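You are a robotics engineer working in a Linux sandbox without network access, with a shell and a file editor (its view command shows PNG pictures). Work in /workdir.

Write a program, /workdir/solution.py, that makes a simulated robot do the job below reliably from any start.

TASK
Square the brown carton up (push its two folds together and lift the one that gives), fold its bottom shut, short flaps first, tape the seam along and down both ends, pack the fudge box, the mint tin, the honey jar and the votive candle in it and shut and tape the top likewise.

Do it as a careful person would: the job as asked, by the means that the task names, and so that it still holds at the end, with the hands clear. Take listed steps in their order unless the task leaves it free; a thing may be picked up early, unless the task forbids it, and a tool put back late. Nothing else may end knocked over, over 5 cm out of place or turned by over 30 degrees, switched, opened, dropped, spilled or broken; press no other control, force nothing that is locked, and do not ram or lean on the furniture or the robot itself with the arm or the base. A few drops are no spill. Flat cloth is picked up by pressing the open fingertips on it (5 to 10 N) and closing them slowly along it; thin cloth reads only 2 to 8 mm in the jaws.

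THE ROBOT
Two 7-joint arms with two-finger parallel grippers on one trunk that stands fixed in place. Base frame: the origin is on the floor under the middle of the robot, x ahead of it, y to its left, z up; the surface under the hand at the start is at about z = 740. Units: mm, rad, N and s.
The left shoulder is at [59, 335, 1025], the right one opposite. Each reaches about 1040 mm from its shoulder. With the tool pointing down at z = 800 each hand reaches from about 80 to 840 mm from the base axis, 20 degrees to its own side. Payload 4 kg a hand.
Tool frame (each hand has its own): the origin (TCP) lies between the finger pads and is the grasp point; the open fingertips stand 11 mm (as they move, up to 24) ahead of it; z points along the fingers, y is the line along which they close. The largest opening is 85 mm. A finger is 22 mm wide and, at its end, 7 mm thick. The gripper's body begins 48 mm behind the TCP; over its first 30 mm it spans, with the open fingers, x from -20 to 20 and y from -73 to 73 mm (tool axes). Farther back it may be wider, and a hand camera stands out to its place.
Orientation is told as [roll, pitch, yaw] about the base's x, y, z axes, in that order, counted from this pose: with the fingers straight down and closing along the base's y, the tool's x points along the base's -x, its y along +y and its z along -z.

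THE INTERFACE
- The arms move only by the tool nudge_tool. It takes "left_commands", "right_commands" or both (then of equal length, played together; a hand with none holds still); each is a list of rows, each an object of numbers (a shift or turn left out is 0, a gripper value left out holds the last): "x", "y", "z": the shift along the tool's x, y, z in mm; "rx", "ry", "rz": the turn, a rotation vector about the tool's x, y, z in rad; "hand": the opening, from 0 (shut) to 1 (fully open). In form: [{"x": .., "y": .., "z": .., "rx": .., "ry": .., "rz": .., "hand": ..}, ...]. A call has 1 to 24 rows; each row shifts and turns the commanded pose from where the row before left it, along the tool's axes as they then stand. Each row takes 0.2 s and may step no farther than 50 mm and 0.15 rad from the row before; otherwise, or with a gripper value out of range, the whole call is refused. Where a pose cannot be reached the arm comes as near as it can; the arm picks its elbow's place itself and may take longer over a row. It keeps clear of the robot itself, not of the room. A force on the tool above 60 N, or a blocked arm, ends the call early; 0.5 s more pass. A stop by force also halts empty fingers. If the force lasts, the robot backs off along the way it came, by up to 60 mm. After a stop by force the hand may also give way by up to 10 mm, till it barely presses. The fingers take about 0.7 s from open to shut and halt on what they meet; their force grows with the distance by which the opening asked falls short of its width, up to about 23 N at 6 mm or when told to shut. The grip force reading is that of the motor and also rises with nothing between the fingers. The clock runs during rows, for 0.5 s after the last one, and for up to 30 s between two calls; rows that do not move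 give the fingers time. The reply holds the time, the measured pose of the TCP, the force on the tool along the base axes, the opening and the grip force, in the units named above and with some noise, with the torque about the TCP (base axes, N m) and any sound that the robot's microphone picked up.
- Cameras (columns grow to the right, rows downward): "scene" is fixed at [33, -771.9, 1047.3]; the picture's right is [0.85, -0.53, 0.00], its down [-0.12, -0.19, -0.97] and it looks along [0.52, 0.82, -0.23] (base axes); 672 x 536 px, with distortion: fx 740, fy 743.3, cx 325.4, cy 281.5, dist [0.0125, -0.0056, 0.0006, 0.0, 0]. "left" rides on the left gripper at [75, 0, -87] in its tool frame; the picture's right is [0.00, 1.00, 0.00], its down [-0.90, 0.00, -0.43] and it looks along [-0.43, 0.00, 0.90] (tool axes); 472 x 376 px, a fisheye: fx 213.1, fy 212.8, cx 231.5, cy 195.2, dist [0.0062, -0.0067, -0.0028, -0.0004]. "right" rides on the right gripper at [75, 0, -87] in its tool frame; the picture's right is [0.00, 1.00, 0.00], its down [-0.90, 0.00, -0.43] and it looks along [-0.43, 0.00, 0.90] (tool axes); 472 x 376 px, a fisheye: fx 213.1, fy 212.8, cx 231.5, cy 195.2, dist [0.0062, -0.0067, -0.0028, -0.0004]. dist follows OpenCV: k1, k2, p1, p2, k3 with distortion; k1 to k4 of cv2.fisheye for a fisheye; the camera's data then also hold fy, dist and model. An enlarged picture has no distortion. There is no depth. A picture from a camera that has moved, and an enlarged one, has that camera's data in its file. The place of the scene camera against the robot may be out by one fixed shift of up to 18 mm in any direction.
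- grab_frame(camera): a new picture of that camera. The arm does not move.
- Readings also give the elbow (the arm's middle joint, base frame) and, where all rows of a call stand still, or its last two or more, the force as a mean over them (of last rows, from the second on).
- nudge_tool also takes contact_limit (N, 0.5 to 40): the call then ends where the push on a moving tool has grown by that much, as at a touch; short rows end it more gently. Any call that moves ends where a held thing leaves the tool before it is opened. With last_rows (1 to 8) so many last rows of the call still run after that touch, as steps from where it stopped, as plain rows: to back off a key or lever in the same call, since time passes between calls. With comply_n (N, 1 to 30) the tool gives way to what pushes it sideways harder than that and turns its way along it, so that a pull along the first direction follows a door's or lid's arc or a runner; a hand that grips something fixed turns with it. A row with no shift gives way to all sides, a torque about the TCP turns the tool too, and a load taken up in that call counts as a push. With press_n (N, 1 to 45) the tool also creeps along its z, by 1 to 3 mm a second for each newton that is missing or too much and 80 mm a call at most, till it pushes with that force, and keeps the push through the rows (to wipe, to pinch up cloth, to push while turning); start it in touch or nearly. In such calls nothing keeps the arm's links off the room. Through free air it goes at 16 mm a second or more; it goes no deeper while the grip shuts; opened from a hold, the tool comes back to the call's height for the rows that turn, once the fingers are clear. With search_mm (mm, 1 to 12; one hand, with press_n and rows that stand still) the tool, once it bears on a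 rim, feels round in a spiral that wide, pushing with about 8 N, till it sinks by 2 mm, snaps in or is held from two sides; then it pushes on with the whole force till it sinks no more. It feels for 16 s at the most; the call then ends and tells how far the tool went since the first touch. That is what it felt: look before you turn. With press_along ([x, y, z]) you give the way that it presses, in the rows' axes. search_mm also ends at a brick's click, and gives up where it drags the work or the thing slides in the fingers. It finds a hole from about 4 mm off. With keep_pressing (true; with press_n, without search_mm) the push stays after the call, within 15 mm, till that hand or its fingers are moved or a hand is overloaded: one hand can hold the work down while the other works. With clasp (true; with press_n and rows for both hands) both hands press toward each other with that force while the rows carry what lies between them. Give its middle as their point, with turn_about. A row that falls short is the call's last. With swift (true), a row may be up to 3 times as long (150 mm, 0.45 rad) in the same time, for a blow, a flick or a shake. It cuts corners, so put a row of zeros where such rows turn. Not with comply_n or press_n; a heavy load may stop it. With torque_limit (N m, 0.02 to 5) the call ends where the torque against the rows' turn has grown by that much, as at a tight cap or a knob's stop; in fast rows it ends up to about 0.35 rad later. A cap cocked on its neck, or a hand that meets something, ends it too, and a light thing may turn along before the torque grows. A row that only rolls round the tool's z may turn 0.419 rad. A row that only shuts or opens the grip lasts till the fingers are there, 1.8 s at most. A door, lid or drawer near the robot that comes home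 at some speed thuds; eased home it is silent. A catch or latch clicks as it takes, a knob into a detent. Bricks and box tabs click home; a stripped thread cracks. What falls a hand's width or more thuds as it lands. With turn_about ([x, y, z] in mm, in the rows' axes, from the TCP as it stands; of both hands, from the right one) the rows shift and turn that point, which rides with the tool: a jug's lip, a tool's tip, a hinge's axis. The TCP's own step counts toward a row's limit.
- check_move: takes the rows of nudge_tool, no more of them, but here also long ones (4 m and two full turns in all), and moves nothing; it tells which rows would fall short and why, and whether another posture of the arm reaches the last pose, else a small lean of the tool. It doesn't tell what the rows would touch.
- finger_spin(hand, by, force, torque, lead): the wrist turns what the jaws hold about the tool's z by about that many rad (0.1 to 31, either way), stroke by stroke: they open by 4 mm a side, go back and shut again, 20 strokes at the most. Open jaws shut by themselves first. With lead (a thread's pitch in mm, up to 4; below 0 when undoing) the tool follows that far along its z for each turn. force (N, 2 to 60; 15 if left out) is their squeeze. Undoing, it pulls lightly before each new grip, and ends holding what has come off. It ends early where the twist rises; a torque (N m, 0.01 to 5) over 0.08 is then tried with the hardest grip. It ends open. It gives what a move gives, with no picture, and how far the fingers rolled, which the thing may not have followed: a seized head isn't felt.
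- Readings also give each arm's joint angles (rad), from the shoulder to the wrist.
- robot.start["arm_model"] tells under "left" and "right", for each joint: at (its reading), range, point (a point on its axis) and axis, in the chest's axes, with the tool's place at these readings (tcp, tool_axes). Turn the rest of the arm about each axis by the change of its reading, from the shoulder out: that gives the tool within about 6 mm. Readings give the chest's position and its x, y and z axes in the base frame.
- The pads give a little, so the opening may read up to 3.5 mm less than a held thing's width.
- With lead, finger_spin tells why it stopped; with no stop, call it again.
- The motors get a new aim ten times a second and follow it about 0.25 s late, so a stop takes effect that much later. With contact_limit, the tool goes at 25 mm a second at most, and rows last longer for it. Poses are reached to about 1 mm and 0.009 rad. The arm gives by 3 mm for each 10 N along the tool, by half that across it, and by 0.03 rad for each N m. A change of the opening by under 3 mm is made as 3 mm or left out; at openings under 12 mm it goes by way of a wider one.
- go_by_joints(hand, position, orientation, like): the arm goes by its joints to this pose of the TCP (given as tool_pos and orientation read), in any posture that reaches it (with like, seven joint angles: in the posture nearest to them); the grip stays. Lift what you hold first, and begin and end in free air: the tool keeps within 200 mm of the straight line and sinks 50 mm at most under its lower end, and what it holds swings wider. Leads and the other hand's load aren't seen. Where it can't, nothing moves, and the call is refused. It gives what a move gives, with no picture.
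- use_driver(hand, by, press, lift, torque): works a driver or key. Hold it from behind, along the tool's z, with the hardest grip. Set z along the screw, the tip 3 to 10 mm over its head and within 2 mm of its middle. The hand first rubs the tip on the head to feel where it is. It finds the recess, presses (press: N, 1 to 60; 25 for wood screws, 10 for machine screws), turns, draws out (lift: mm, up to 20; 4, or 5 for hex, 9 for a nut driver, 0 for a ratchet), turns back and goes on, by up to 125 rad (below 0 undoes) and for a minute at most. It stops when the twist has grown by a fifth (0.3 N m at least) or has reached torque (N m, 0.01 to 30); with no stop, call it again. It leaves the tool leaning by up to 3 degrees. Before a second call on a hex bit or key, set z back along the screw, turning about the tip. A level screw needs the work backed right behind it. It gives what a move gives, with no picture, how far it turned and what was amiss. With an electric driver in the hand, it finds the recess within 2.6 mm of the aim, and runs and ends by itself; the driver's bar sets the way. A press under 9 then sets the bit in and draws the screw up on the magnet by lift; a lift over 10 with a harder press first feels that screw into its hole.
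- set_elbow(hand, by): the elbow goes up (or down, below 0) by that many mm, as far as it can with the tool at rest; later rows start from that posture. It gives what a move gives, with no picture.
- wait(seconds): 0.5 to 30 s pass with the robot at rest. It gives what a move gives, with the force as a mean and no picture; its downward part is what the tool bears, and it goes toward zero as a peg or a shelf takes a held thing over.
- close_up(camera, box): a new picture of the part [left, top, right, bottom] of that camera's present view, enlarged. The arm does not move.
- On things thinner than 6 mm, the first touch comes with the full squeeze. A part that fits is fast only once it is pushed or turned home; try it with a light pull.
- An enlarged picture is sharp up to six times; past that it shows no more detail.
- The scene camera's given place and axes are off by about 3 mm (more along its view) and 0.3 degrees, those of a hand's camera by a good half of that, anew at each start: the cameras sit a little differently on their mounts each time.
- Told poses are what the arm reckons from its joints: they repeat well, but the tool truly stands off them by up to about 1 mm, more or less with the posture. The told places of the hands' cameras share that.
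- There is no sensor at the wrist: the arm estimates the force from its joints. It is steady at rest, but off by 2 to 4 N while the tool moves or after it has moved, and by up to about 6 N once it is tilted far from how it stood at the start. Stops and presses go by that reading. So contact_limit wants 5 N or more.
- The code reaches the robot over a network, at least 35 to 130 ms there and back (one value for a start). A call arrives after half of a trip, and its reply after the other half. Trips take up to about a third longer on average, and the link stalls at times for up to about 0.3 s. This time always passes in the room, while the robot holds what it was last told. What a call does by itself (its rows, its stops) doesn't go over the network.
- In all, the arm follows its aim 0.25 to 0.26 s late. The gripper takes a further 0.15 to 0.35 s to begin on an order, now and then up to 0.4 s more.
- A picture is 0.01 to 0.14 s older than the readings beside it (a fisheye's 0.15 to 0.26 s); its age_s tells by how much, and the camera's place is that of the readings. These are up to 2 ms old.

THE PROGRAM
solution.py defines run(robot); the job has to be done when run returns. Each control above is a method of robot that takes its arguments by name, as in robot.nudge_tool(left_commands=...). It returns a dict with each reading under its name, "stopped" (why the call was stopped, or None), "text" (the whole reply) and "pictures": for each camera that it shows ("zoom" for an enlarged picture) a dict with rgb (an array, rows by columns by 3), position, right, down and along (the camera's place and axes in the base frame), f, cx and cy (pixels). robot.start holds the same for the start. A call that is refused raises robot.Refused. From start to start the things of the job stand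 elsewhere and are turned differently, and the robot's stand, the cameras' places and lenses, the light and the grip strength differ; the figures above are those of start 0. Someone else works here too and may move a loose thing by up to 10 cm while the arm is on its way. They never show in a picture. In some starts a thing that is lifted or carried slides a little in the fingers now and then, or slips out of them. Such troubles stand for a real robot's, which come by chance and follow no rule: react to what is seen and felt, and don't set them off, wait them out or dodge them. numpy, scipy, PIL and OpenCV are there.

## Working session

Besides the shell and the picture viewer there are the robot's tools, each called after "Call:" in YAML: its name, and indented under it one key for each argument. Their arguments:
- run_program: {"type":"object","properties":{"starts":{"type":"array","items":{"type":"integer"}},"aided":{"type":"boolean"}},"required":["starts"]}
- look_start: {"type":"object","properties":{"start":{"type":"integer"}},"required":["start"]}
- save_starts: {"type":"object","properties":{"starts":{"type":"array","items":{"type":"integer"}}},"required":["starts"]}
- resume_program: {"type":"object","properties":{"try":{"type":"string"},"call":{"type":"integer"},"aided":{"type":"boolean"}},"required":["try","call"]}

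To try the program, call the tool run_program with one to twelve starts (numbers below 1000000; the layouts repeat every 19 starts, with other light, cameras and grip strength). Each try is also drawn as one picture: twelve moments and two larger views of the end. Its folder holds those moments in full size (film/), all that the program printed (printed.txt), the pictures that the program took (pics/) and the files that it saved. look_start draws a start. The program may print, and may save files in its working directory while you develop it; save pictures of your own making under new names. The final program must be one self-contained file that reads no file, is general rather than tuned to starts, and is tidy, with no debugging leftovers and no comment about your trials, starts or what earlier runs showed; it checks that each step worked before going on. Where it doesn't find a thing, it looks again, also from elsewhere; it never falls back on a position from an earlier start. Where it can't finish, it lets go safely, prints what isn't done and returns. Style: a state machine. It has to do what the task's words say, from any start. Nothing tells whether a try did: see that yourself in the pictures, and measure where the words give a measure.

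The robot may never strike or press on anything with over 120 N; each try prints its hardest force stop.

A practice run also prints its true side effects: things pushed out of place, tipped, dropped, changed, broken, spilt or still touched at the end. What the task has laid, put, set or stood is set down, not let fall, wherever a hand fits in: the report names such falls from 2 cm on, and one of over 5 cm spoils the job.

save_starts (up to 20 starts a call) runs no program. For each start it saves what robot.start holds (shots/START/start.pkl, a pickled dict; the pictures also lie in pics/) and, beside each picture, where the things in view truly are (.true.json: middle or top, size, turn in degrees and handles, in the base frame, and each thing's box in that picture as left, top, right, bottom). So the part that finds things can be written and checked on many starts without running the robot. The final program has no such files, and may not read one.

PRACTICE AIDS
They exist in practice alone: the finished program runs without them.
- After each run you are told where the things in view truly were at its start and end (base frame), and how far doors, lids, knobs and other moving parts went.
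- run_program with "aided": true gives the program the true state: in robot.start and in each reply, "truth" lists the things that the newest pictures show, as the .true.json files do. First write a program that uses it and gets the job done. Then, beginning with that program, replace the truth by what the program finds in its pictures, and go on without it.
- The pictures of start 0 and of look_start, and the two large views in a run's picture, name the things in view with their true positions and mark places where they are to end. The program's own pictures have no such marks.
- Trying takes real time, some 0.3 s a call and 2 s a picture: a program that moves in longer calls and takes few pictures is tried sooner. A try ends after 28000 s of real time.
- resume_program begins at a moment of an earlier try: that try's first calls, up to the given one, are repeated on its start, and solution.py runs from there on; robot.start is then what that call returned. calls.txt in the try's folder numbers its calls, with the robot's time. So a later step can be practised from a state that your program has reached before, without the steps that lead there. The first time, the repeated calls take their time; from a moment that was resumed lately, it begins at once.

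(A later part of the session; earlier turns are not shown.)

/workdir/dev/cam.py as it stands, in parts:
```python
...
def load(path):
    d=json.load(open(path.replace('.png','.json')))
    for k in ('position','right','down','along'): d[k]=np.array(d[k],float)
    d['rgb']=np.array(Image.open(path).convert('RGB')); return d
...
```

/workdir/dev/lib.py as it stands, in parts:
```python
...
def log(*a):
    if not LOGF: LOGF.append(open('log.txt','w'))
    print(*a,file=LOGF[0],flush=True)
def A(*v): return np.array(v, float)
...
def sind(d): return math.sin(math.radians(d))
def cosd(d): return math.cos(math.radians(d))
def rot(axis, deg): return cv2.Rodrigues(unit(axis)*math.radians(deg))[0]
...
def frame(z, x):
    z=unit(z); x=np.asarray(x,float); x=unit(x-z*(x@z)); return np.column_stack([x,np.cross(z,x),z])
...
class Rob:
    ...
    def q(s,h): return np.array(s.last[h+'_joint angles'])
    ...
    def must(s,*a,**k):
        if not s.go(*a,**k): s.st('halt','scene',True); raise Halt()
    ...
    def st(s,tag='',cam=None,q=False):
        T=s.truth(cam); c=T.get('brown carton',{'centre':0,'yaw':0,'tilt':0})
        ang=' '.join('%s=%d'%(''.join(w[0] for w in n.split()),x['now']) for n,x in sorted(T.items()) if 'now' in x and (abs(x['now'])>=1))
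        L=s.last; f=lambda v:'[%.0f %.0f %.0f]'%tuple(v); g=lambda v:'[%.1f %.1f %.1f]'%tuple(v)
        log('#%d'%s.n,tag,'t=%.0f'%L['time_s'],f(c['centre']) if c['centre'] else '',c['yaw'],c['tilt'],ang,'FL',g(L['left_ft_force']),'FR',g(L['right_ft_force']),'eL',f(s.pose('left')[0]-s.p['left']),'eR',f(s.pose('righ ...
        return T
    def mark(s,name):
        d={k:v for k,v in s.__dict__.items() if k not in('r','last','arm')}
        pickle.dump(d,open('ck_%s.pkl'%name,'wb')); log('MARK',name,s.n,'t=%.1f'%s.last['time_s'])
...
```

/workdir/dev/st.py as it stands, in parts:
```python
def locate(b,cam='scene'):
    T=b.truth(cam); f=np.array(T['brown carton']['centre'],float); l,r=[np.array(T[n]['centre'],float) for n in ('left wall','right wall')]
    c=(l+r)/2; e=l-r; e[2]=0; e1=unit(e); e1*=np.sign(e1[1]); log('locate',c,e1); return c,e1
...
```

```bash
cd /workdir; cat dev/st.py; cat dev/e1.py; cat dev/e3.py; cat dev/mk.py
```

```text
def locate(b,cam='scene'):
    T=b.truth(cam); f=np.array(T['brown carton']['centre'],float); l,r=[np.array(T[n]['centre'],float) for n in ('left wall','right wall')]
    c=(l+r)/2; e=l-r; e[2]=0; e1=unit(e); e1*=np.sign(e1[1]); log('locate',c,e1); return c,e1
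def up(w,z): return (w[0]+Z*z,)+tuple(w[1:])
def pair(b,ws,**k): b.must(left=[w[0] for w in ws],right=[w[1] for w in ws],**k)
def stand_up(b,c,e1,c2,f1):
    e2=np.cross(e1,Z); off=-e2*32+Z*42; cam=e2*cosd(55)+Z*sind(55)
    def C(c,gap,Q=np.eye(3)): return [(c+Q@(off+s*e1*(113.5+gap+tip(0))),Q@frame(-s*e1,cam),0) for s in (1,-1)]
    pair(b,[C(c+Z*70,50),C(c,30)]); b.st('beside','scene',q=True)
    pair(b,[C(c,4),C(c,-5)],step=9); b.st('clasp')
    yaw=math.degrees(math.atan2(np.cross(e1,f1)[2],e1@f1))
    def at(a):
        p=c+(c2-c)*a/90; p[2]=752+78.5*cosd(a)+125.5*sind(a)+10
        return C(p,-5,rot(Z,yaw*a/90)@rot(e1,a))
    pair(b,[at(a) for a in np.linspace(0,90,13)],step=25); b.st('turned','scene',q=True)
    Q=rot(Z,yaw)@rot(e1,90); c2=A(c2[0],c2[1],865.5)
    pair(b,[C(c2,-5,Q)],step=8); b.st('down')
    pair(b,[C(c2,5,Q),C(c2,35,Q)],step=12); b.st('released')
def short_flaps(b,h,e1,top=140):
    def F(s,a,r=52,extra=0):
        inw=-s*e1; R=frame(-Z+inw*0.2*min(1,a/60),-inw)
        d=Z*cosd(a)+inw*sind(a); n=-inw*cosd(a)+Z*sind(a)
        p=h-inw*110+d*r+n*(3.5+extra)+R[:,0]*10*np.clip((80-a)/12,-1,1)
        return (p-R[:,2]*tip(0),R,0)
    both=lambda *a,z=0:[up(F(s,*a),z) for s in (1,-1)]
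    pair(b,[both(0,52,40,z=60),both(0,52,10)]); b.st('at short','scene',q=True)
    pair(b,[both(a) for a in np.linspace(0,top,13)],step=14); b.st('short','scene')
    b.call('wait',seconds=4)
    pair(b,[both(a) for a in np.linspace(top,70,6)[1:]]+[both(70,z=80)]); b.st('short rest')
def long_flaps(b,h,e1):
    e2=np.cross(e1,Z)
    def F(s,a,r=56,extra=0):
        inw=-s*e2; R=frame(rot(e1,s*10*min(1,a/45))@rot(e2,-s*30)@-Z,-inw)
        d=Z*cosd(a)+inw*sind(a); n=-inw*cosd(a)+Z*sind(a)
        p=h+s*e1*16-inw*75+d*r+n*(3.5+extra)+R[:,0]*10*np.clip((80-a)/12,-1,1)
        return (p-R[:,2]*tip(0)+Z*3.5*sind(a),R,0)
    both=lambda *a,z=0:[up(F(s,*a),z) for s in (1,-1)]
    pair(b,[both(0,56,25,z=70),both(0,56,10)]); b.st('at long','scene',q=True)
    pair(b,[both(a) for a in np.linspace(0,97,10)],step=12); b.st('long','scene')
    b.call('wait',seconds=4)
    pair(b,[both(a) for a in (80,65,50,35)]+[both(35,56,20,z=50)]); b.st('long rest')
def gunpose(b,s,z,psi,dx=0):
    t=b.e1; n=np.cross(t,Z); G=rot(n,psi)@np.column_stack([-Z,-t,-n]); R=G@b.Gt.T
    return (b.top+t*s+Z*z+n*dx-R@b.rt,R)
def rep(b,tag,cam=None):
    T=b.st(tag,cam); g=T.get('green tape gun'); p,R=b.pose('right')
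    if g: log('      gun',R.T@(np.array(g['centre'])-p),R.T@(np.array(g['handles'][0])-p),g['tilt'],b.last['right_ft_torque'])
    return T
def zoom(b,P,r=90,cam='scene'):
    c=b.r.start['pictures']['scene'] if False else None
    d=np.asarray(P,float)-A(33,-771.9,1047.3); ri,dn,al=A(.846,-.533,0),A(-.123,-.195,-.973),A(.519,.823,-.23)
    u,v=325+740*(d@ri)/(d@al),281+743*(d@dn)/(d@al)
    b.call('close_up',camera='scene',box=[int(u-r),int(v-r*.8),int(u+r),int(v+r*.8)])
def hold(b,s,z,w,lean=20):
    Rl=frame(-Z*cosd(lean)-b.e1*sind(lean),-b.e1)
    return (b.top+b.e1*s+Z*z-Rl[:,2]*tip(w),Rl,w/85)
def calib(b,cam='right'):
    g=b.truth(cam)['green tape gun']; p,R=b.pose('right')
    c=R.T@(np.array(g['centre'])-p); h=R.T@(np.array(g['handles'][0])-p)
    u=unit((c-h)*A(1,0,1)); b.Gt=np.column_stack([u,Y,np.cross(u,Y)]); b.rt=c+141*u-50*Y
    log('calib',c,h,math.degrees(math.atan2(u[2],-u[0])),b.rt)
def roof(b,s,depth=-10):
    b.must(left=[hold(b,s,80,62),hold(b,s,42,62)])
    b.must(left=[hold(b,s,28,62),hold(b,s,28,44),hold(b,s,28,44),hold(b,s,28,44),hold(b,s,12,44),hold(b,s,12,26),hold(b,s,12,26),hold(b,s,12,26),hold(b,s,depth,26)],step=8); b.st('roof')
def flip(b,c,e1,pitch=22):
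    e2=np.cross(e1,Z)
    def C(z,gap,a,p):
        out=[]
        for s in (1,-1):
            d=-s*e1*cosd(p)-Z*sind(p); upd=-s*e1*sind(p)+Z*cosd(p)
            P=A(c[0],c[1],z)+s*e1*(113.5+gap)+7*(Z-upd)
            out.append((P-d*tip(0),frame(d,rot(e1,a)@e2),0))
        return out
    pair(b,[C(960,70,0,pitch),C(832,30,0,pitch)]); b.st('beside','scene',q=True)
    pair(b,[C(832,4,0,pitch),C(832,-6,0,pitch)],step=9); b.st('clasp')
    pair(b,[C(880,-6,0,pitch),C(925,-6,0,0)],step=15,ang=0.08); b.st('level','scene',q=True)
    pair(b,[C(925,-6,a,0) for a in (45,90)]); b.st('90','scene',q=True)
    pair(b,[C(925,-6,a,0) for a in (135,180)]); b.st('180','scene',q=True)
    pair(b,[C(870,-6,180,pitch),C(840,-6,180,pitch)],step=15,ang=0.08); b.st('low','scene')
    pair(b,[C(826,-6,180,pitch)],step=5); b.st('down')
    pair(b,[C(828,8,180,pitch),C(835,35,180,pitch)],step=12); b.st('released','scene')
    pair(b,[C(980,70,180,pitch)])
def main(b):
    T=b.truth(None); c=T['brown carton']; a=c['yaw']+90
    eu=A(cosd(a),sind(a),0); ev=np.cross(Z,eu); o=A(*c['centre'][:2],740)
    b.eu,b.ev,b.o=eu,ev,o
    P=lambda q:o+ev*q[0]+Z*q[1]
    def L(q,lean=4):
        R=rot(eu,-lean)@frame(-Z,ev); return (P(q)-R[:,2]*tip(0)+R[:,0]*11,R,0)
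    def Rt(q,lean=0):
        R=rot(eu,-lean)@frame(-Z,-ev); return (P(q)-R[:,2]*tip(0)+R[:,0]*11,R,0)
    b.must(left=[L((120,120)),L((120,15))],right=[Rt((-270,120)),Rt((-270,15))]); b.st('over',q=True)
    b.must(left=[L((116,1.5)),L((106,1.5))],right=[Rt((-266,1)),Rt((-256,1))],step=6)
    b.must(left=[L((102,16.5))],right=[Rt((-252,1))],step=5); b.st('d8')
    b.must(left=[L((96,16.5))],right=[Rt((-246,1))],step=5); b.st('d14')
    def pose(th,a,sq,vb,depth,lr,ll,down=0):
        bb=th-a; B=A(vb,3.5)
        l=B+220*A(cosd(a),sind(a)); r=B+150*A(-cosd(bb),sind(bb)); d=unit(r-l)
        l=l+d*sq*A(1,1)+A(3.5*max(sind(a),sind(min(bb,90))),-3.5); l[1]=max(l[1],1.5+11*sind(ll)*1.0)
        r=r+3.5*A(-sind(bb),-cosd(bb))-d*sq
        k=max(lr,bb-90); r=r+depth*A(-sind(k),-cosd(k))-A(0,down)
        return L(l,ll),Rt(r,lr)
    def run(rows,tag,left=True,cam=None,**k):
        w=[pose(*r) for r in rows]
        b.must(left=[x[0] for x in w] if left else None,right=[x[1] for x in w],**k); b.st(tag,cam)
    run([(8,8,14,-110,0,0,4),(12,12,10,-110,0,0,4),(20,20,6,-112,0,0,4)],'20',step=8)
    run([(25,12,6,-120,0,0,4),(30,0,5,-130,0,0,4)],'rolled',step=12,cam='scene')
    run([(45,0,4,-140,2,8,4),(60,0,4,-150,6,16,6)],'60',step=12)
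    run([(75,0,4,-150,12,20,14),(90,2,4,-150,20,22,28)],'90',step=12)
    run([(105,15,4,-150,20,20,32),(120,30,4,-150,20,18,32)],'120',step=14)
    run([(130,40,4,-150,20,15,32),(135,45,7,-150,20,15,32)],'135',step=14,cam='scene')
    b.call('wait',seconds=3); b.st('held')
    run([(120,30,3,-150,20,18,32),(105,15,2,-150,20,20,32),(90,2,0,-150,20,22,30),(75,0,-3,-150,20,22,25)],'back',step=18)
    b.must(left=[(b.p['left']+ev*10,None),(b.p['left']+ev*30+Z*20,None),(b.p['left']+ev*60+Z*190,None)],right=[(b.p['right']-ev*10,None),(b.p['right']-ev*20+Z*30,None),(b.p['right']-ev*40+Z*90,None)]); b.st('free','scene')
    b.mark('square')
def main(b):
    t=b.e1; n=np.cross(t,Z)
    G=lambda s,z,psi:gunpose(b,s,z,psi)
    az,el=45,33; back=(t*cosd(az)+n*sind(az))*cosd(el)+Z*sind(el); R=frame(-back,Z)
    Lp=lambda z:(b.top+t*55+n*55+back*tip(0)+Z*z+R[:,0]*10,R,0)
    b.must(left=[Lp(-13)])
    for s,z in ((116,-8),(112,-14),(110,-24),(110,-36),(110,-50)):
        b.must(right=[G(s,z,-50)],step=6); rep(b,'s %d z %d'%(s,z))
    b.must(right=[G(120,-50,-46),G(126,-50,-36),G(134,-50,-26)],step=10,ang=0.08); b.st('cut')
    b.must(right=[G(170,-30,-26),G(170,60,-10),G(-100,120,10)]); b.must(left=[Lp(40)])
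    b.must(left=[(b.top+A(30,220,60),frame(A(0,-.95,-.2),A(0,0,1)),1)]); b.st('pic','left'); b.mark('taped')
    gu=A(cosd(36),sind(36),0); gw=np.cross(Z,gu); g0=A(527,-513,769)
    p=g0-gu*70-gw*17+Z*7; R=frame(-Z,-gu)
    b.must(right=[(A(480,-480,1110),frame(-Z,X)),(p+Z*300+gu*60,R),(p+Z*175+gu*55,R)]); rep(b,'over','right'); log(b.q('right'))
    for a in (40,30,20,10,0):
        b.must(right=[(p+gu*220*(1-cosd(a))+Z*220*sind(a),R)],step=15); rep(b,'a %d'%a)
    b.must(right=[(p,R,0.6),(p,R),(p,R),(p,R),(p+Z*150,R)]); T=b.st('back','right'); log(T['green tape gun']); b.mark('back')
    c,e1=locate(b)
    flip(b,c,e1); b.mark('flipped')
import sys,base64,pickle,glob
# usage: mk.py exp.py [run ck]
src=open('/workdir/dev/lib.py').read()
blob=None
if len(sys.argv)>2:
    d=glob.glob('/workdir/runs/%03d_*'%int(sys.argv[2]))[0]
    raw=open(d+'/ck_%s.pkl'%sys.argv[3],'rb').read(); blob=base64.b64encode(raw).decode()
    n=pickle.loads(raw)['n']; print('resume',d.split('/')[-1],n,open(d+'/calls.txt').read().split('\n')[n-1])
open('/workdir/solution.py','w').write(src+'BLOB=%r\nCALL=%r\n'%(blob,int(sys.argv[4]) if len(sys.argv)>4 else None)+open('/workdir/dev/st.py').read()+open(sys.argv[1]).read())
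```

```bash
cd /workdir; cat dev/cam.py dev/kin.py dev/layouts.py dev/last.sh dev/mont.py; for r in 039 041 042; do echo ==== $r; awk '/^def main/{f=1} f' runs/${r}_start0/solution.py | cut -c1-260; done
```

```text
import json, numpy as np, cv2
from PIL import Image
def load(path):
    d=json.load(open(path.replace('.png','.json')))
    for k in ('position','right','down','along'): d[k]=np.array(d[k],float)
    d['rgb']=np.array(Image.open(path).convert('RGB')); return d
def project(pic,P):
    P=np.asarray(P,float); d=P-pic['position']
    x,y,z=d@pic['right'],d@pic['down'],d@pic['along']
    k=pic.get('dist'); m=pic.get('model'); fy=pic.get('fy',pic['f'])
    if m=='fisheye':
        r=np.hypot(x,y)+1e-9; t=np.arctan2(r,z); t2=t*t
        s=t*(1+t2*(k[0]+t2*(k[1]+t2*(k[2]+t2*k[3]))))/r; a,b=x*s,y*s
    else:
        z=np.maximum(z,1e-3); a,b=x/z,y/z
        if k is not None:
            r2=a*a+b*b; s=1+r2*(k[0]+r2*(k[1]+r2*k[4]))
            a,b=a*s+2*k[2]*a*b+k[3]*(r2+2*a*a), b*s+k[2]*(r2+2*b*b)+2*k[3]*a*b
    return np.stack([pic['cx']+pic['f']*a,pic['cy']+fy*b],-1)
def ray(pic,uv):
    uv=np.asarray(uv,float); a=(uv[...,0]-pic['cx'])/pic['f']; b=(uv[...,1]-pic['cy'])/pic.get('fy',pic['f'])
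    k=pic.get('dist'); m=pic.get('model')
    if m=='fisheye':
        rd=np.hypot(a,b)+1e-9; t=rd.copy()
        for _ in range(8):
            t2=t*t; t=rd/(1+t2*(k[0]+t2*(k[1]+t2*(k[2]+t2*k[3]))))
        x,y,z=a/rd*np.sin(t),b/rd*np.sin(t),np.cos(t)
    else:
        x,y=a,b
        if k is not None:
            for _ in range(8):
                r2=x*x+y*y; s=1+r2*(k[0]+r2*(k[1]+r2*k[4]))
                x,y=(a-2*k[2]*x*y-k[3]*(r2+2*x*x))/s,(b-k[2]*(r2+2*y*y)-2*k[3]*x*y)/s
        z=np.ones_like(x)
    v=x[...,None]*pic['right']+y[...,None]*pic['down']+z[...,None]*pic['along']
    return v/np.linalg.norm(v,axis=-1,keepdims=True)
def onz(pic,uv,z):
    v=ray(pic,uv); return pic['position']+v*((z-pic['position'][2])/v[...,2])[...,None]
def plane(pic,o,u,v,ur,vr,res=1.0):
    a=np.arange(ur[0],ur[1],res); b=np.arange(vr[0],vr[1],res)
    P=np.asarray(o,float)+a[None,:,None]*np.asarray(u,float)+b[:,None,None]*np.asarray(v,float)
    uv=project(pic,P).astype(np.float32)
    return cv2.remap(pic['rgb'],uv[...,0],uv[...,1],cv2.INTER_CUBIC)
def grid(im,ur,vr,res,step=20):
    im=im.copy()
    for a in np.arange(np.ceil(ur[0]/step)*step,ur[1],step):
        x=int(round((a-ur[0])/res)); ov=im.copy(); cv2.line(ov,(x,0),(x,im.shape[0]),(255,255,255),1); im=cv2.addWeighted(ov,.35,im,.65,0); cv2.putText(im,'%d'%a,(x+2,10),0,.35,(255,255,0))
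    for a in np.arange(np.ceil(vr[0]/step)*step,vr[1],step):
        y=int(round((a-vr[0])/res)); ov=im.copy(); cv2.line(ov,(0,y),(im.shape[1],y),(255,255,255),1); im=cv2.addWeighted(ov,.35,im,.65,0); cv2.putText(im,'%d'%a,(2,y-2),0,.35,(255,255,0))
    return im
import sys,pickle
sys.path.insert(0,'/workdir/dev')
from lib import *
start=pickle.load(open('/workdir/shots/0/start.pkl','rb'))
ARM={h:Arm(start,h) for h in HANDS}
SH={'left':A(59,335,1025),'right':A(59,-335,1025)}
def swivel(h,p,R,n=72):
    """(swivel deg, elbow, j4, j6) over the elbow circle; 0 = elbow up"""
    s=SH[h]; w=p-R[:,2]*309; d=np.linalg.norm(w-s); k=(w-s)/d
    if d>734 or d<243: return d,None
    a=(421**2-314**2+d*d)/(2*d); r=math.sqrt(max(0,421**2-a*a))
    up=unit(Z-k*k[2]); side=np.cross(k,up)*(1 if h=='right' else -1)
    out=[]
    for t in np.arange(n)*360/n-180:
        e=s+k*a+r*(up*cosd(t)+side*sind(t)); f=unit(w-e)
        out.append((t,e,math.degrees(math.acos(np.clip(f@R[:,2],-1,1)))))
    return d,out
import json,glob,numpy as np
def things(k):
    T={}
    for f in glob.glob('/workdir/shots/%d/pics/*.true.json'%k):
        d=json.load(open(f)); d=d['things'] if isinstance(d,dict) else d
        for x in d: T[x['name']]=x
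    return T
if __name__=='__main__':
    import cv2
    W=[]
    for k in range(19):
        T=things(k); im=np.full((330,390,3),255,np.uint8); sc=0.25
        P=lambda p:(int(195-(p[1]+100)*sc),int(320-p[0]*sc))
        def box(c,L,Wd,yaw,col):
            a=np.radians(yaw); e=np.array([np.cos(a),np.sin(a)]); f=np.array([-e[1],e[0]]); c=np.array(c[:2])
            cv2.polylines(im,[np.array([P(c+e*L/2*i+f*Wd/2*j) for i,j in((1,1),(1,-1),(-1,-1),(-1,1))])],True,col,1)
        for n,x in T.items():
            if n=='brown carton':
                a=np.radians(x['yaw']); box(np.array(x['centre'][:2])+75*np.array([np.cos(a),np.sin(a)]),370,251,x['yaw'],(0,80,160))
                cv2.line(im,P((x['centre'][0]-180,600)),P((x['centre'][0]-180,-800)),(200,200,200),1)
            elif 'brown carton' not in n and 'size' in x:
                box(x['centre'],x['size'][0],x['size'][1],x['yaw'],(0,140,0) if 'gun' in n else (200,0,0) if 'leaf' in n else (0,0,200) if n.split()[0] in('fudge','mint','honey','votive') else (0,0,0))
        box((430,-170),157,227,0,(255,0,255))
        for y in(335,-335): cv2.circle(im,P((59,y)),10,(0,0,0),1)
        cv2.putText(im,str(k),(5,20),0,.6,(0,0,0)); W.append(im[60:])
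        cv2.putText(W[-1],str(k),(5,20),0,.6,(0,0,0))
        print(k,{n.replace('brown ','').replace('green tape ',''):(x['centre'][:2],x['yaw']) for n,x in T.items() if n in('brown carton','green tape gun','leaflet')})
    W.append(W[0]*0+255)
    cv2.imwrite('/workdir/pics/m.png',np.vstack([np.hstack(W[i:i+4]) for i in range(0,20,4)]))
#!/bin/bash
ls -d /workdir/runs/* | sort -V | tail -${1:-1} | head -1
import sys
from PIL import Image, ImageDraw
# usage: mont.py out cols maxw files...
out=sys.argv[1]; cols=int(sys.argv[2]); w=int(sys.argv[3]); fs=sys.argv[4:]
ims=[Image.open(f).convert('RGB') for f in fs]
ims=[im.resize((w,int(im.size[1]*w/im.size[0])),Image.LANCZOS) for im in ims]
rows=[ims[i:i+cols] for i in range(0,len(ims),cols)]
hs=[max(i.size[1] for i in r) for r in rows]
o=Image.new('RGB',(w*cols,sum(hs))); y=0; k=0
d=ImageDraw.Draw(o)
for r,h in zip(rows,hs):
    for j,im in enumerate(r):
        o.paste(im,(j*w,y)); d.text((j*w+3,y+3),fs[k].split('/')[-1],fill=(255,255,0)); k+=1
    y+=h
o.save(out)
==== 039
def main(b):
    c,e1=locate(b)
    b.top=A(c[0],c[1],920); b.e1=t=e1; n=np.cross(t,Z)
    gu=A(cosd(36),sind(36),0); gw=np.cross(Z,gu); g0=A(527,-513,769)
    p=g0-gu*70-gw*17+Z*7; R=frame(-Z,-gu)
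    b.must(right=[(b.p['right']-Y*100+Z*20,None),(p+Z*250,R,0.6),(p+Z*80,R)]); T=b.st('above','right',q=True)
    b.must(right=[(p,R)],step=25); b.must(right=[(None,None,0)]); b.call('wait',seconds=0.5)
    b.must(right=[(p+Z*150,R)],step=15); b.must(right=[(p+Z*330,R)]); T=rep(b,'lift','right')
    b.must(right=[(A(480,-480,1110),frame(-Z,X))],left=[hold(b,0,120,62)],ang=0.12); calib(b)
    G=lambda s,z,psi:gunpose(b,s,z,psi)
    b.must(right=[G(-190,40,30),G(-160,-40,70)],ang=0.12); rep(b,'near','scene'); calib(b); log(b.q('right'),b.last['right_elbow'])
    roof(b,0); b.st('pic','left'); b.mark('hold')
    b.must(right=[G(-134,-40,70)],step=20); b.must(right=[G(-120,-40,70)],step=5); rep(b,'wall')
    b.must(right=[G(-120,-4,70)],step=8); rep(b,'edge')
    b.must(right=[G(-113.5-7*cosd(a),7*sind(a),psi) for a,psi in ((30,60),(60,45),(90,30))]+[G(-90,6,25),G(-60,6,20)],step=12,ang=0.1); rep(b,'s -60','scene')
    Rl=frame(A(0,-.8,-.6),Z)
    b.must(left=[hold(b,0,25,26),hold(b,50,60,26),(b.top+A(90,300,-20),frame(A(-.2,-1,-.1),A(1,0,.3)),1)]); rep(b,'left off','left'); log(b.q('left'),b.last['left_elbow'])
    b.must(right=[G(0,6,15),G(50,6,10),G(105,6,5)],step=14); rep(b,'end','left'); log(b.q('right'),b.last['right_elbow'])
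    b.mark('end')
    b.must(right=[G(120,10,0),G(160,10,0)],step=14); rep(b,'over','left')
    for a in range(10,80,8):
        b.must(right=[G(113.5+60*cosd(a)+12.5*sind(a),-60*sind(a)+12.5*cosd(a),0)],step=10); txt=b.last['text']; rep(b,'a %d'%a)
        if 'snap' in txt: break
    b.st('pic','left'); b.must(right=[G(190,40,0)]); b.call('wait',seconds=1); b.st('pic','left'); b.mark('cut')
==== 041
def main(b):
    t=b.e1; n=np.cross(t,Z)
    G=lambda s,z,psi:gunpose(b,s,z,psi)
    b.must(right=[G(-134,-40,70)],step=20); b.must(right=[G(-120,-40,70)],step=5); rep(b,'wall')
    b.must(right=[G(-120,-4,70)],step=8); rep(b,'edge')
    b.must(right=[G(-113.5-7*cosd(a),7*sind(a),psi) for a,psi in ((30,60),(60,45),(90,30))]+[G(-90,6,25),G(-60,6,20)],step=12,ang=0.1); rep(b,'s -60')
    b.must(left=[hold(b,0,25,40),hold(b,50,60,40),(b.top+A(130,260,70),frame(A(-.5,-.85,-.15),A(0,0,1)),1)]); rep(b,'left off','left'); log(b.q('left'),b.last['left_elbow'])
    b.mark('mid')
    b.must(right=[G(0,6,15),G(50,8,10),G(80,9,5)],step=14); rep(b,'s 80'); b.must(right=[G(105,11,-10)],step=14); rep(b,'end','left'); log(b.q('right'),b.last['right_elbow'])
    b.must(right=[G(113,11,-25)],step=14,ang=0.1); rep(b,'e0')
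    for a,psi in ((30,-35),(60,-45),(90,-55)):
        b.must(right=[G(113.5+11*sind(a),11*cosd(a),psi)],step=15,ang=0.1); rep(b,'a %d'%a)
    b.st('pic','left'); b.mark('edge')
    for k,z in enumerate((-12,-24,-36,-48)):
        b.must(right=[G(122-3*k,z,-55)],step=6); rep(b,'z %d'%z)
    log(b.q('right'),b.last['right_elbow']); b.st('pic','left'); b.mark('low')
    for k in range(1,12):
        b.must(right=[G(113+10*k,-48,-55)],step=10); txt=b.last['text']; b.st('out %d'%k,'left' if k==3 else None)
        if 'snap' in txt: break
    b.st('pic','left')
    b.must(right=[G(200,60,-30),G(-100,120,10)]); b.st('pic','left');
    b.must(left=[(b.top+A(30,150,130),frame(A(0,-.8,-.6),A(0,0,1)),1)]); b.st('pic','left')
==== 042
def main(b):
    t=b.e1; n=np.cross(t,Z)
    G=lambda s,z,psi:gunpose(b,s,z,psi)
    az,el=45,33; back=(t*cosd(az)+n*sind(az))*cosd(el)+Z*sind(el); R=frame(-back,Z)
    Lp=lambda z:(b.top+t*55+n*55+back*tip(0)+Z*z+R[:,0]*10,R,0)
    b.must(left=[Lp(60),Lp(10)]); b.must(left=[Lp(-8)],step=6); b.st('brace','scene'); log(b.q('left'),b.last['left_elbow'])
    b.must(right=[G(0,6,15),G(50,7,10),G(80,8,5),G(105,9,-10)],step=14); rep(b,'end'); log(b.q('right'),b.last['right_elbow'])
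    b.must(right=[G(113,10,-25)]+[G(113.5+12*sind(a),12*cosd(a),psi) for a,psi in ((30,-35),(60,-42),(90,-48))],step=15,ang=0.1); rep(b,'a90','left')
    b.mark('edge')
    for s in (127,125,123,121,119):
        b.must(right=[G(s,-12,-48)],step=6); rep(b,'s %d'%s)
    for z in (-24,-36,-48):
        b.must(right=[G(119,z,-48)],step=6); rep(b,'z %d'%z)
    log(b.q('right'),b.last['right_elbow']); b.st('pic','scene'); b.mark('low')
    for psi in (-40,-33,-26):
        b.must(right=[G(126,-48,psi)],step=10); txt=b.last['text']; b.st('psi %d'%psi)
    for k in range(1,10):
        b.must(right=[G(126+10*k,-48,-26)],step=10); txt=b.last['text']; b.st('out %d'%k)
        if 'snap' in txt: break
    b.must(right=[G(200,60,-20),G(-100,120,10)]); b.must(left=[Lp(40)])
    b.must(left=[(b.top+A(30,220,60),frame(A(0,-.95,-.2),A(0,0,1)),1)]); b.st('pic','left'); b.st('pic','scene'); b.mark('taped')
```

View /workdir/start0/pics/000_scene.png

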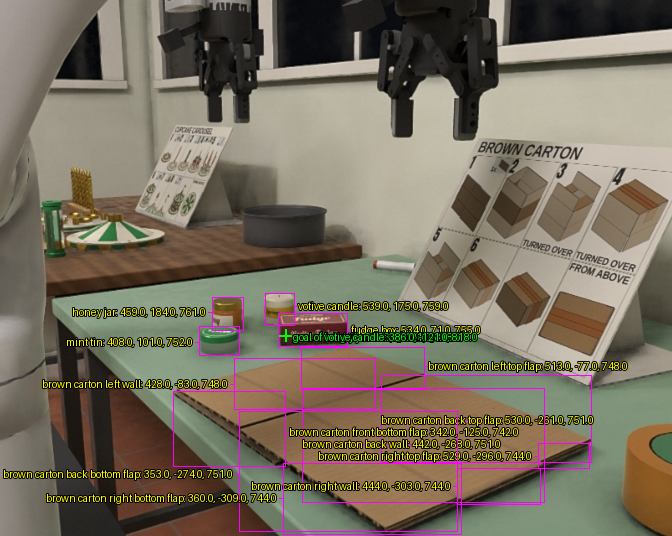

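```bash
cd /workdir; ls runs/043_start0 runs/043_start0/pics | head -50; tail -30 runs/043_start0/log.txt | cut -c1-250; ls shots/0 shots/0/pics; python3 -c "
import json
d=json.load(open('shots/0/pics/000_scene.true.json'))
for t in (d['things'] if isinstance(d,dict) else d): print(t)
"
```

```text
runs/043_start0:
calls.txt
ck_back.pkl
ck_flipped.pkl
ck_taped.pkl
film
film.png
log.txt
pics
printed.txt
solution.py

runs/043_start0/pics:
120_left.json
120_left.png
133_left.json
133_left.png
136_right.json
136_right.png
144_right.json
144_right.png
145_scene.json
145_scene.png
147_scene.json
147_scene.png
150_scene.json
150_scene.png
152_scene.json
152_scene.png
154_scene.json
154_scene.png
156_scene.json
156_scene.png
159_scene.json
159_scene.png
#95 cut t=188 [363 -174 866] -88.0 90 bb=90 bt=1 bw=91 fb=90 lb=90 lw=88 rb=90 rw=88 FL [1.5 3.3 15.9] FR [3.8 0.2 -3.6] eL [1 -2 11] eR [-1 1 0] g 0/13 22/23
   TXT heard: snap
#99 pic t=194 [362 -174 866] -88.0 90 bb=90 bt=1 bw=91 fb=90 lb=90 lw=88 rb=90 FL [1.5 2.5 -2.1] FR [3.8 1.0 -4.6] eL [0 -1 -0] eR [1 2 1] g 85/0 22/23
MARK taped 99 t=194.3
#102 over t=202 [362 -174 866] -88.0 90 bb=90 bt=1 bw=91 fb=90 lb=90 lw=88 rb=90 rw=88 FL [1.4 2.6 -2.5] FR [0.6 2.2 -3.9] eL [0 -1 -0] eR [0 1 2] g 85/0 22/23
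      gun [-59.83  17.85  60.58] [ 6.07  0.49 -5.51] 45 [-0.55, 0.2, 0.08]
[-0.88  0.69 -0.83  1.41  0.51  1.27 -2.5 ]
#103 a 40 t=203 [362 -174 866] -88.0 90 bb=90 bt=1 bw=91 fb=90 lb=90 lw=88 rb=90 rw=88 FL [1.5 2.9 -2.6] FR [-0.9 0.8 0.0] eL [0 -1 -0] eR [1 0 3] g 85/0 22/23
      gun [-60.27  17.67  60.09] [ 6.67  0.35 -6.13] 43 [-0.32, -0.28, -0.03]
#104 a 30 t=204 [362 -174 866] -88.0 90 bb=90 bt=1 bw=91 fb=90 lb=90 lw=88 rb=90 rw=88 FL [1.6 2.7 -2.7] FR [0.7 0.5 0.7] eL [0 -1 -0] eR [1 1 2] g 85/0 22/22
      gun [-67.56  16.2   48.44] [11.37 -0.23 -2.79] 32 [-0.3, -0.32, -0.08]
#105 a 20 t=205 [362 -174 866] -88.0 90 bb=90 bt=1 bw=91 fb=90 lb=90 lw=88 rb=90 rw=88 FL [1.5 2.7 -2.8] FR [1.0 0.0 -0.1] eL [0 -1 -0] eR [1 1 2] g 85/0 22/23
      gun [-71.24  17.01  35.34] [14.94 -0.09 -0.17] 21 [-0.43, -0.22, -0.04]
#106 a 10 t=206 [362 -174 866] -88.0 90 bb=90 bt=1 bw=91 fb=90 lb=90 lw=88 rb=90 rw=88 FL [1.7 2.8 -3.0] FR [1.2 0.1 -1.1] eL [0 -1 -0] eR [1 1 2] g 85/0 22/22
      gun [-72.83  17.83  22.23] [18.62  0.71  2.54] 11 [-0.25, -0.22, 0.13]
#107 a 0 t=208 [362 -174 866] -88.0 90 bb=90 bt=1 bw=91 fb=90 lb=90 lw=88 rb=90 rw=88 FL [2.0 3.2 -2.8] FR [-0.4 -0.1 -0.2] eL [0 -1 -0] eR [1 1 1] g 85/0 22/23
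      gun [-71.77  17.39   8.2 ] [21.43  0.12  7.04] 1 [0.01, -0.4, -0.01]
#109 back t=211 [362 -174 866] -88.0 90 bb=90 bt=1 bw=91 fb=90 lb=90 lw=88 rb=90 rw=88 FL [1.6 3.2 -2.9] FR [2.0 1.1 -0.5] eL [0 -1 -0] eR [1 1 0] g 85/0 51/0
{'name': 'green tape gun', 'centre': [529.0, -510.0, 769.0], 'size': [307.0, 125.0, 58.0], 'yaw': 36.0, 'tilt': 0, 'foot_top_z': [740.0, 798.0], 'handles': [[464.0, -579.0, 769.0]]}
MARK back 109 t=211.3
locate [ 439.5 -172.5  866. ] [-0.04  1.    0.  ]
#112 beside t=217 [362 -174 866] -88.0 90 bb=90 bt=1 bw=91 fb=90 lb=90 lw=88 rb=90 rw=88 FL [0.4 2.9 -0.1] FR [1.0 -0.6 0.1] eL [1 -0 -0] eR [1 0 1] g 0/19 0/19 [-0.58  1.41 -1.1   2.1  -1.29  0.11  1.4 ] [-1.29  1.8  -1.62  1.64  0.65  1.33 -0.17]
#113 clasp t=219 [363 -175 866] -88.0 90 bb=90 bt=1 bw=91 fb=90 lb=90 lw=88 rb=90 rw=88 FL [0.4 12.8 -0.7] FR [2.1 -10.3 0.1] eL [2 4 0] eR [2 -4 1] g 0/19 0/19
#115 level t=221 [363 -175 958] -87.0 90 bb=90 bt=1 bw=91 fb=90 lb=90 lw=88 rb=90 rw=88 FL [0.1 15.9 -2.8] FR [3.2 -12.8 0.3] eL [2 5 -0] eR [2 -6 0] g 0/13 0/13 [-0.61  1.65 -1.24  2.06 -1.19  0.25  1.43] [-1.28  1.95 -1.7   1.64  0.42  1.3  -0.15]
#117 90 t=224 [475 -170 1002] -87.0 179 bb=90 bt=1 bw=91 fb=90 lb=90 lw=88 rb=90 rw=88 FL [0.8 16.2 -2.5] FR [0.6 -13.0 -0.9] eL [2 5 -1] eR [2 -6 -1] g 0/13 0/13 [-0.55  1.49 -1.07  2.07 -1.43  0.48  0.04] [-1.26  1.62 -1.27  1.64 -0.04  1.23 -1.25]
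#119 180 t=227 [519 -168 890] -88.0 89 bb=90 bt=1 bw=91 fb=90 lb=89 lw=88 rb=89 rw=88 FL [1.4 16.0 -3.3] FR [1.8 -12.9 3.0] eL [3 6 -0] eR [1 -6 -1] g 0/14 0/13 [-0.51  1.42 -0.99  2.07 -1.48  0.58 -1.52] [-1.11  1.32 -0.82  1.64 -0.47  1.35 -2.38]
#121 low t=229 [518 -168 805] -88.0 89 bb=90 bt=1 bw=91 fb=90 lb=89 lw=88 rb=89 rw=88 FL [1.7 11.5 -1.5] FR [1.1 -9.9 0.3] eL [2 4 -2] eR [1 -4 -1] g 0/18 0/19
#122 down t=231 [519 -168 792] -88.0 89 bb=90 bt=1 bw=91 fb=90 lb=89 lw=88 rb=89 rw=88 FL [0.8 11.4 -0.8] FR [0.6 -8.5 3.0] eL [2 4 -1] eR [1 -4 1] g 0/18 0/18
#124 released t=232 [518 -168 792] -88.0 90 bb=90 bt=1 bw=91 fb=90 lb=89 lw=88 rb=89 rw=88 FL [1.3 1.9 -3.0] FR [1.5 -1.5 2.0] eL [0 1 0] eR [0 -0 1] g 0/18 0/18
MARK flipped 125 t=233.8
shots/0:
pics
start.pkl

shots/0/pics:
000_left.json
000_left.png
000_left.true.json
000_right.json
000_right.png
000_right.true.json
000_scene.json
000_scene.png
000_scene.true.json
{'name': 'brown carton', 'centre': [431.0, -118.0, 742.0], 'size': [220.0, 101.0, 4.0], 'yaw': -86.0, 'tilt': 0, 'foot_top_z': [740.0, 743.0]}
{'name': 'fudge box', 'centre': [534.0, 71.0, 755.0], 'size': [92.0, 50.0, 30.0], 'yaw': -25.0, 'tilt': 0, 'foot_top_z': [740.0, 770.0], 'box': [278, 313, 347, 346]}
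{'name': 'brown carton inside', 'top': [386.0, -121.0, 818.0], 'size': [208.0, 138.0], 'yaw': -86.0}
{'name': 'mint tin', 'centre': [408.0, 101.0, 752.0], 'size': [52.0, 52.0, 25.0], 'yaw': 139.0, 'tilt': 0, 'foot_top_z': [740.0, 765.0], 'box': [199, 326, 239, 355]}
{'name': 'honey jar', 'centre': [459.0, 184.0, 761.0], 'size': [44.0, 44.0, 42.0], 'yaw': -97.0, 'tilt': 0, 'foot_top_z': [740.0, 782.0], 'box': [212, 297, 243, 330]}
{'name': 'votive candle', 'centre': [539.0, 175.0, 759.0], 'size': [44.0, 44.0, 39.0], 'yaw': -90.0, 'tilt': 0, 'foot_top_z': [740.0, 779.0], 'box': [265, 293, 294, 325]}
{'name': 'brown carton back top flap', 'centre': [530.0, -261.0, 751.0], 'handles': [[560.0, -259.0, 751.0]], 'moves': 'turns', 'axis': [-0.07, 1.0, 0.0], 'pivot': [492.0, -264.0, 751.0], 'now': 0.0, 'shut_open': [90.0, 0.0], 'box': [381, 375, 591, 462]}
{'name': 'brown carton back wall', 'centre': [442.0, -268.0, 751.0], 'moves': 'turns', 'axis': [-1.0, -0.07, 0.0], 'pivot': [450.0, -377.0, 749.0], 'now': 178.0, 'shut_open': [90.0, 0.0], 'box': [302, 388, 544, 502]}
{'name': 'brown carton right top flap', 'centre': [529.0, -296.0, 744.0], 'handles': [[559.0, -294.0, 744.0]], 'moves': 'turns', 'axis': [0.07, -1.0, 0.03], 'pivot': [491.0, -299.0, 744.0], 'now': -0.0, 'shut_open': [90.0, 0.0], 'box': [538, 443, 589, 468]}
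{'name': 'brown carton right wall', 'centre': [444.0, -303.0, 744.0], 'moves': 'turns', 'axis': [-1.0, -0.07, 0.0], 'pivot': [439.0, -228.0, 743.0], 'now': 2.0, 'shut_open': [90.0, 0.0], 'box': [457, 468, 540, 504]}
{'name': 'brown carton front top flap', 'centre': [519.0, -112.0, 742.0], 'handles': [[549.0, -109.0, 742.0]], 'moves': 'turns', 'axis': [0.07, -1.0, 0.0], 'pivot': [481.0, -114.0, 742.0], 'now': 0.0, 'shut_open': [90.0, 0.0]}
{'name': 'brown carton left top flap', 'centre': [513.0, -77.0, 748.0], 'handles': [[542.0, -75.0, 748.0]], 'moves': 'turns', 'axis': [-0.07, 1.0, -0.03], 'pivot': [475.0, -80.0, 748.0], 'now': 0.0, 'shut_open': [90.0, 0.0], 'box': [301, 347, 424, 389]}
{'name': 'brown carton left wall', 'centre': [428.0, -83.0, 748.0], 'moves': 'turns', 'axis': [-1.0, -0.07, 0.0], 'pivot': [434.0, -158.0, 749.0], 'now': 2.0, 'shut_open': [90.0, 0.0], 'box': [234, 358, 375, 409]}
{'name': 'brown carton back bottom flap', 'centre': [353.0, -274.0, 751.0], 'handles': [[326.0, -312.0, 751.0]], 'moves': 'turns', 'axis': [0.07, -1.0, 0.0], 'pivot': [391.0, -271.0, 751.0], 'now': 0.0, 'shut_open': [90.0, 0.0], 'box': [239, 411, 457, 531]}
{'name': 'brown carton right bottom flap', 'centre': [360.0, -309.0, 744.0], 'handles': [[328.0, -287.0, 744.0]], 'moves': 'turns', 'axis': [-0.07, 1.0, -0.03], 'pivot': [398.0, -306.0, 744.0], 'now': -0.0, 'shut_open': [90.0, 0.0], 'box': [283, 463, 461, 534]}
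{'name': 'brown carton front bottom flap', 'centre': [342.0, -125.0, 742.0], 'handles': [[310.0, -91.0, 742.0]], 'moves': 'turns', 'axis': [-0.07, 1.0, 0.0], 'pivot': [380.0, -122.0, 742.0], 'now': 0.0, 'shut_open': [90.0, 0.0], 'box': [173, 391, 285, 466]}
```

```bash
cd /workdir; cat > dev/e4.py <<'EOF'
def main(b):
    c,e1=locate(b); c[2]=0; e2=np.cross(e1,Z)
    b.must(left=[(A(470,130,1000),frame(-Z,X),1)],right=[(A(480,-450,1050),frame(-Z,X))])
    T=b.st('look','left')
    def put(name,w,h,along,lat,cam,lean,pend,zg,az):
        o=np.array(T[name]['centre'],float); o[2]=740+zg
        def Rr(d,pend=0): return rot(d,pend)@frame(-Z*cosd(lean)-d*sind(lean),d)
        d=A(cosd(az),sind(az),0); R=Rr(d); g=min(1,(w+24)/85)
        b.must(left=[(o+Z*120,R,g),(o+Z*40,R)]); b.must(left=[(o,R)],step=20); b.must(left=[(None,None,0)]); b.st('grip '+name)
        floor=747 if abs(along)>40 else 743.5
        d=cam*e1; Q=Rr(d,pend*cam*-1); P=c+e1*along+e2*lat+Z*(floor+zg+ (w/2*abs(sind(pend))))
        b.must(left=[(o+Z*60,R),(A(o[0],o[1],990),R),(A(P[0],P[1],990)-e2*lat*0,Q)]); b.st('over',q=True)
        for z in (900,860,820): b.must(left=[(A(P[0],P[1],z),Q)],step=20); b.st('z %d'%z)
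        b.must(left=[(P+Z*1,Q)],step=15); t=b.st('down','left'); log(t.get(name))
        g=(w+8)/85
        b.must(left=[(None,None,g),(None,None),(None,None)]); b.st('open')
        b.must(left=[(P+Z*50,Q),(A(P[0],P[1],990),Q)],step=30); t=b.st('up','left'); 
        for n in ('fudge box','mint tin','honey jar','votive candle'):
            if n in t: q=np.array(t[n]['centre'])-c; log('     ',n,q@e1,q@e2,q[2],t[n]['tilt'])
    put('fudge box',50,30,56,0,-1,12,0,20,T['fudge box']['yaw'])
    put('mint tin',52,25,-76,0,1,20,0,19,0)
    put('honey jar',44,42,-20,28,-1,0,14,36,0)
    put('votive candle',44,39,-20,-28,-1,0,-14,33,0)
    b.mark('packed')
EOF
python3 dev/mk.py dev/e4.py 43 flipped
```

```text
resume 043_start0 125 125 233.8 s nudge_tool
```

Call:
resume_program:
  try: "043_start0"
  call: 125
  aided: true

```text
start 0: the program ran to its end; ended at 319 s after 51 calls; force stops 0; side effects: none; picture: runs/044_start0/film.png
truly, at the start (base frame, mm): brown carton middle [431.0, -118.0, 742.0], turned -86.0 degrees; fudge box middle [534.0, 71.0, 755.0], turned -25.0 degrees; brown carton inside top [386.0, -121.0, 818.0], turned -86.0 degrees; mint tin middle [408.0, 101.0, 752.0], turned 139.0 degrees; honey jar middle [459.0, 184.0, 761.0], turned -97.0 degrees; votive candle middle [539.0, 175.0, 759.0], turned -90.0 degrees; brown carton back top flap middle [530.0, -261.0, 751.0], turned to 0.0 degrees (shut 90.0, open 0.0); brown carton back wall middle [442.0, -268.0, 751.0], turned to 178.0 degrees (shut 90.0, open 0.0); brown carton right top flap middle [529.0, -296.0, 744.0], turned to -0.0 degrees (shut 90.0, open 0.0); brown carton right wall middle [444.0, -303.0, 744.0], turned to 2.0 degrees (shut 90.0,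 open 0.0); brown carton front top flap middle [519.0, -112.0, 742.0], turned to 0.0 degrees (shut 90.0, open 0.0); brown carton left top flap middle [513.0, -77.0, 748.0], turned to 0.0 degrees (shut 90.0, open 0.0); brown carton left wall middle [428.0, -83.0, 748.0], turned to 2.0 degrees (shut 90.0, open 0.0); brown carton back bottom flap middle [353.0, -274.0, 751.0], turned to 0.0 degrees (shut 90.0, open 0.0); brown carton right bottom flap middle [360.0, -309.0, 744.0], turned to -0.0 degrees (shut 90.0, open 0.0); brown carton front bottom flap middle [342.0, -125.0, 742.0], turned to 0.0 degrees (shut 90.0, open 0.0)
truly, at the end (base frame, mm): brown carton middle [515.0, -175.0, 792.0], turned -89.0 degrees; fudge box middle [437.0, -123.0, 762.0], turned -89.0 degrees; brown carton inside top [438.0, -177.0, 748.0], turned -89.0 degrees; honey jar middle [476.0, -190.0, 765.0], turned 172.0 degrees; votive candle middle [405.0, -193.0, 763.0], turned 175.0 degrees; brown carton back top flap middle [360.0, -182.0, 881.0], turned to -1.4 degrees (shut 90.0, open 0.0); brown carton front top flap middle [515.0, -175.0, 881.0], turned to -0.9 degrees (shut 90.0, open 0.0); brown carton right top flap middle [440.0, -291.0, 877.0], turned to -1.5 degrees (shut 90.0, open 0.0); brown carton left top flap middle [436.0, -67.0, 877.0], turned to -0.0 degrees (shut 90.0, open 0.0); brown carton back wall middle [361.0, -181.0, 792.0], turned to 91.3 degrees (shut 90.0, open 0.0); brown carton right wall middle [440.0, -290.0, 792.0], turned to 88.7 degrees (shut 90.0, open 0.0); brown carton left wall middle [436.0, -67.0, 792.0], turned to 88.7 degrees (shut 90.0, open 0.0); brown carton back bottom flap middle [399.0, -181.0, 742.0], turned to 90.1 degrees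 (shut 90.0, open 0.0); brown carton right bottom flap middle [439.0, -252.0, 746.0], turned to 89.9 degrees (shut 90.0, open 0.0); brown carton front bottom flap middle [477.0, -176.0, 742.0], turned to 90.2 degrees (shut 90.0, open 0.0); brown carton left bottom flap middle [437.0, -105.0, 746.0], turned to 89.9 degrees (shut 90.0, open 0.0)
truly, parts that move: brown carton back top flap turns from 90 (shut) to 0 (open) degrees: 0 at the start, -1.5 to 1.6 on the way, -1.4 at the end; brown carton back wall turns from 90 (shut) to 0 (open) degrees: 178 at the start, 91.3 to 178 on the way, 91.3 at the end; brown carton right top flap turns from 90 (shut) to 0 (open) degrees: -0 at the start, -3.4 to -0 on the way, -1.5 at the end; brown carton right wall turns from 90 (shut) to 0 (open) degrees: 2 at the start, 2 to 88.7 on the way, 88.7 at the end; brown carton front top flap turns from 90 (shut) to 0 (open) degrees: 0 at the start, -0.9 to 0.8 on the way, -0.9 at the end; brown carton left top flap turns from 90 (shut) to 0 (open) degrees: 0 at the start, 0 to 0 on the way, -0 at the end; brown carton left wall turns from 90 (shut) to 0 (open) degrees: 2 at the start, 2 to 88.7 on the way, 88.7 at the end; brown carton back bottom flap turns from 90 (shut) to 0 (open) degrees: 0 at the start, 0 to 90.3 on the way, 90.1 at the end
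```

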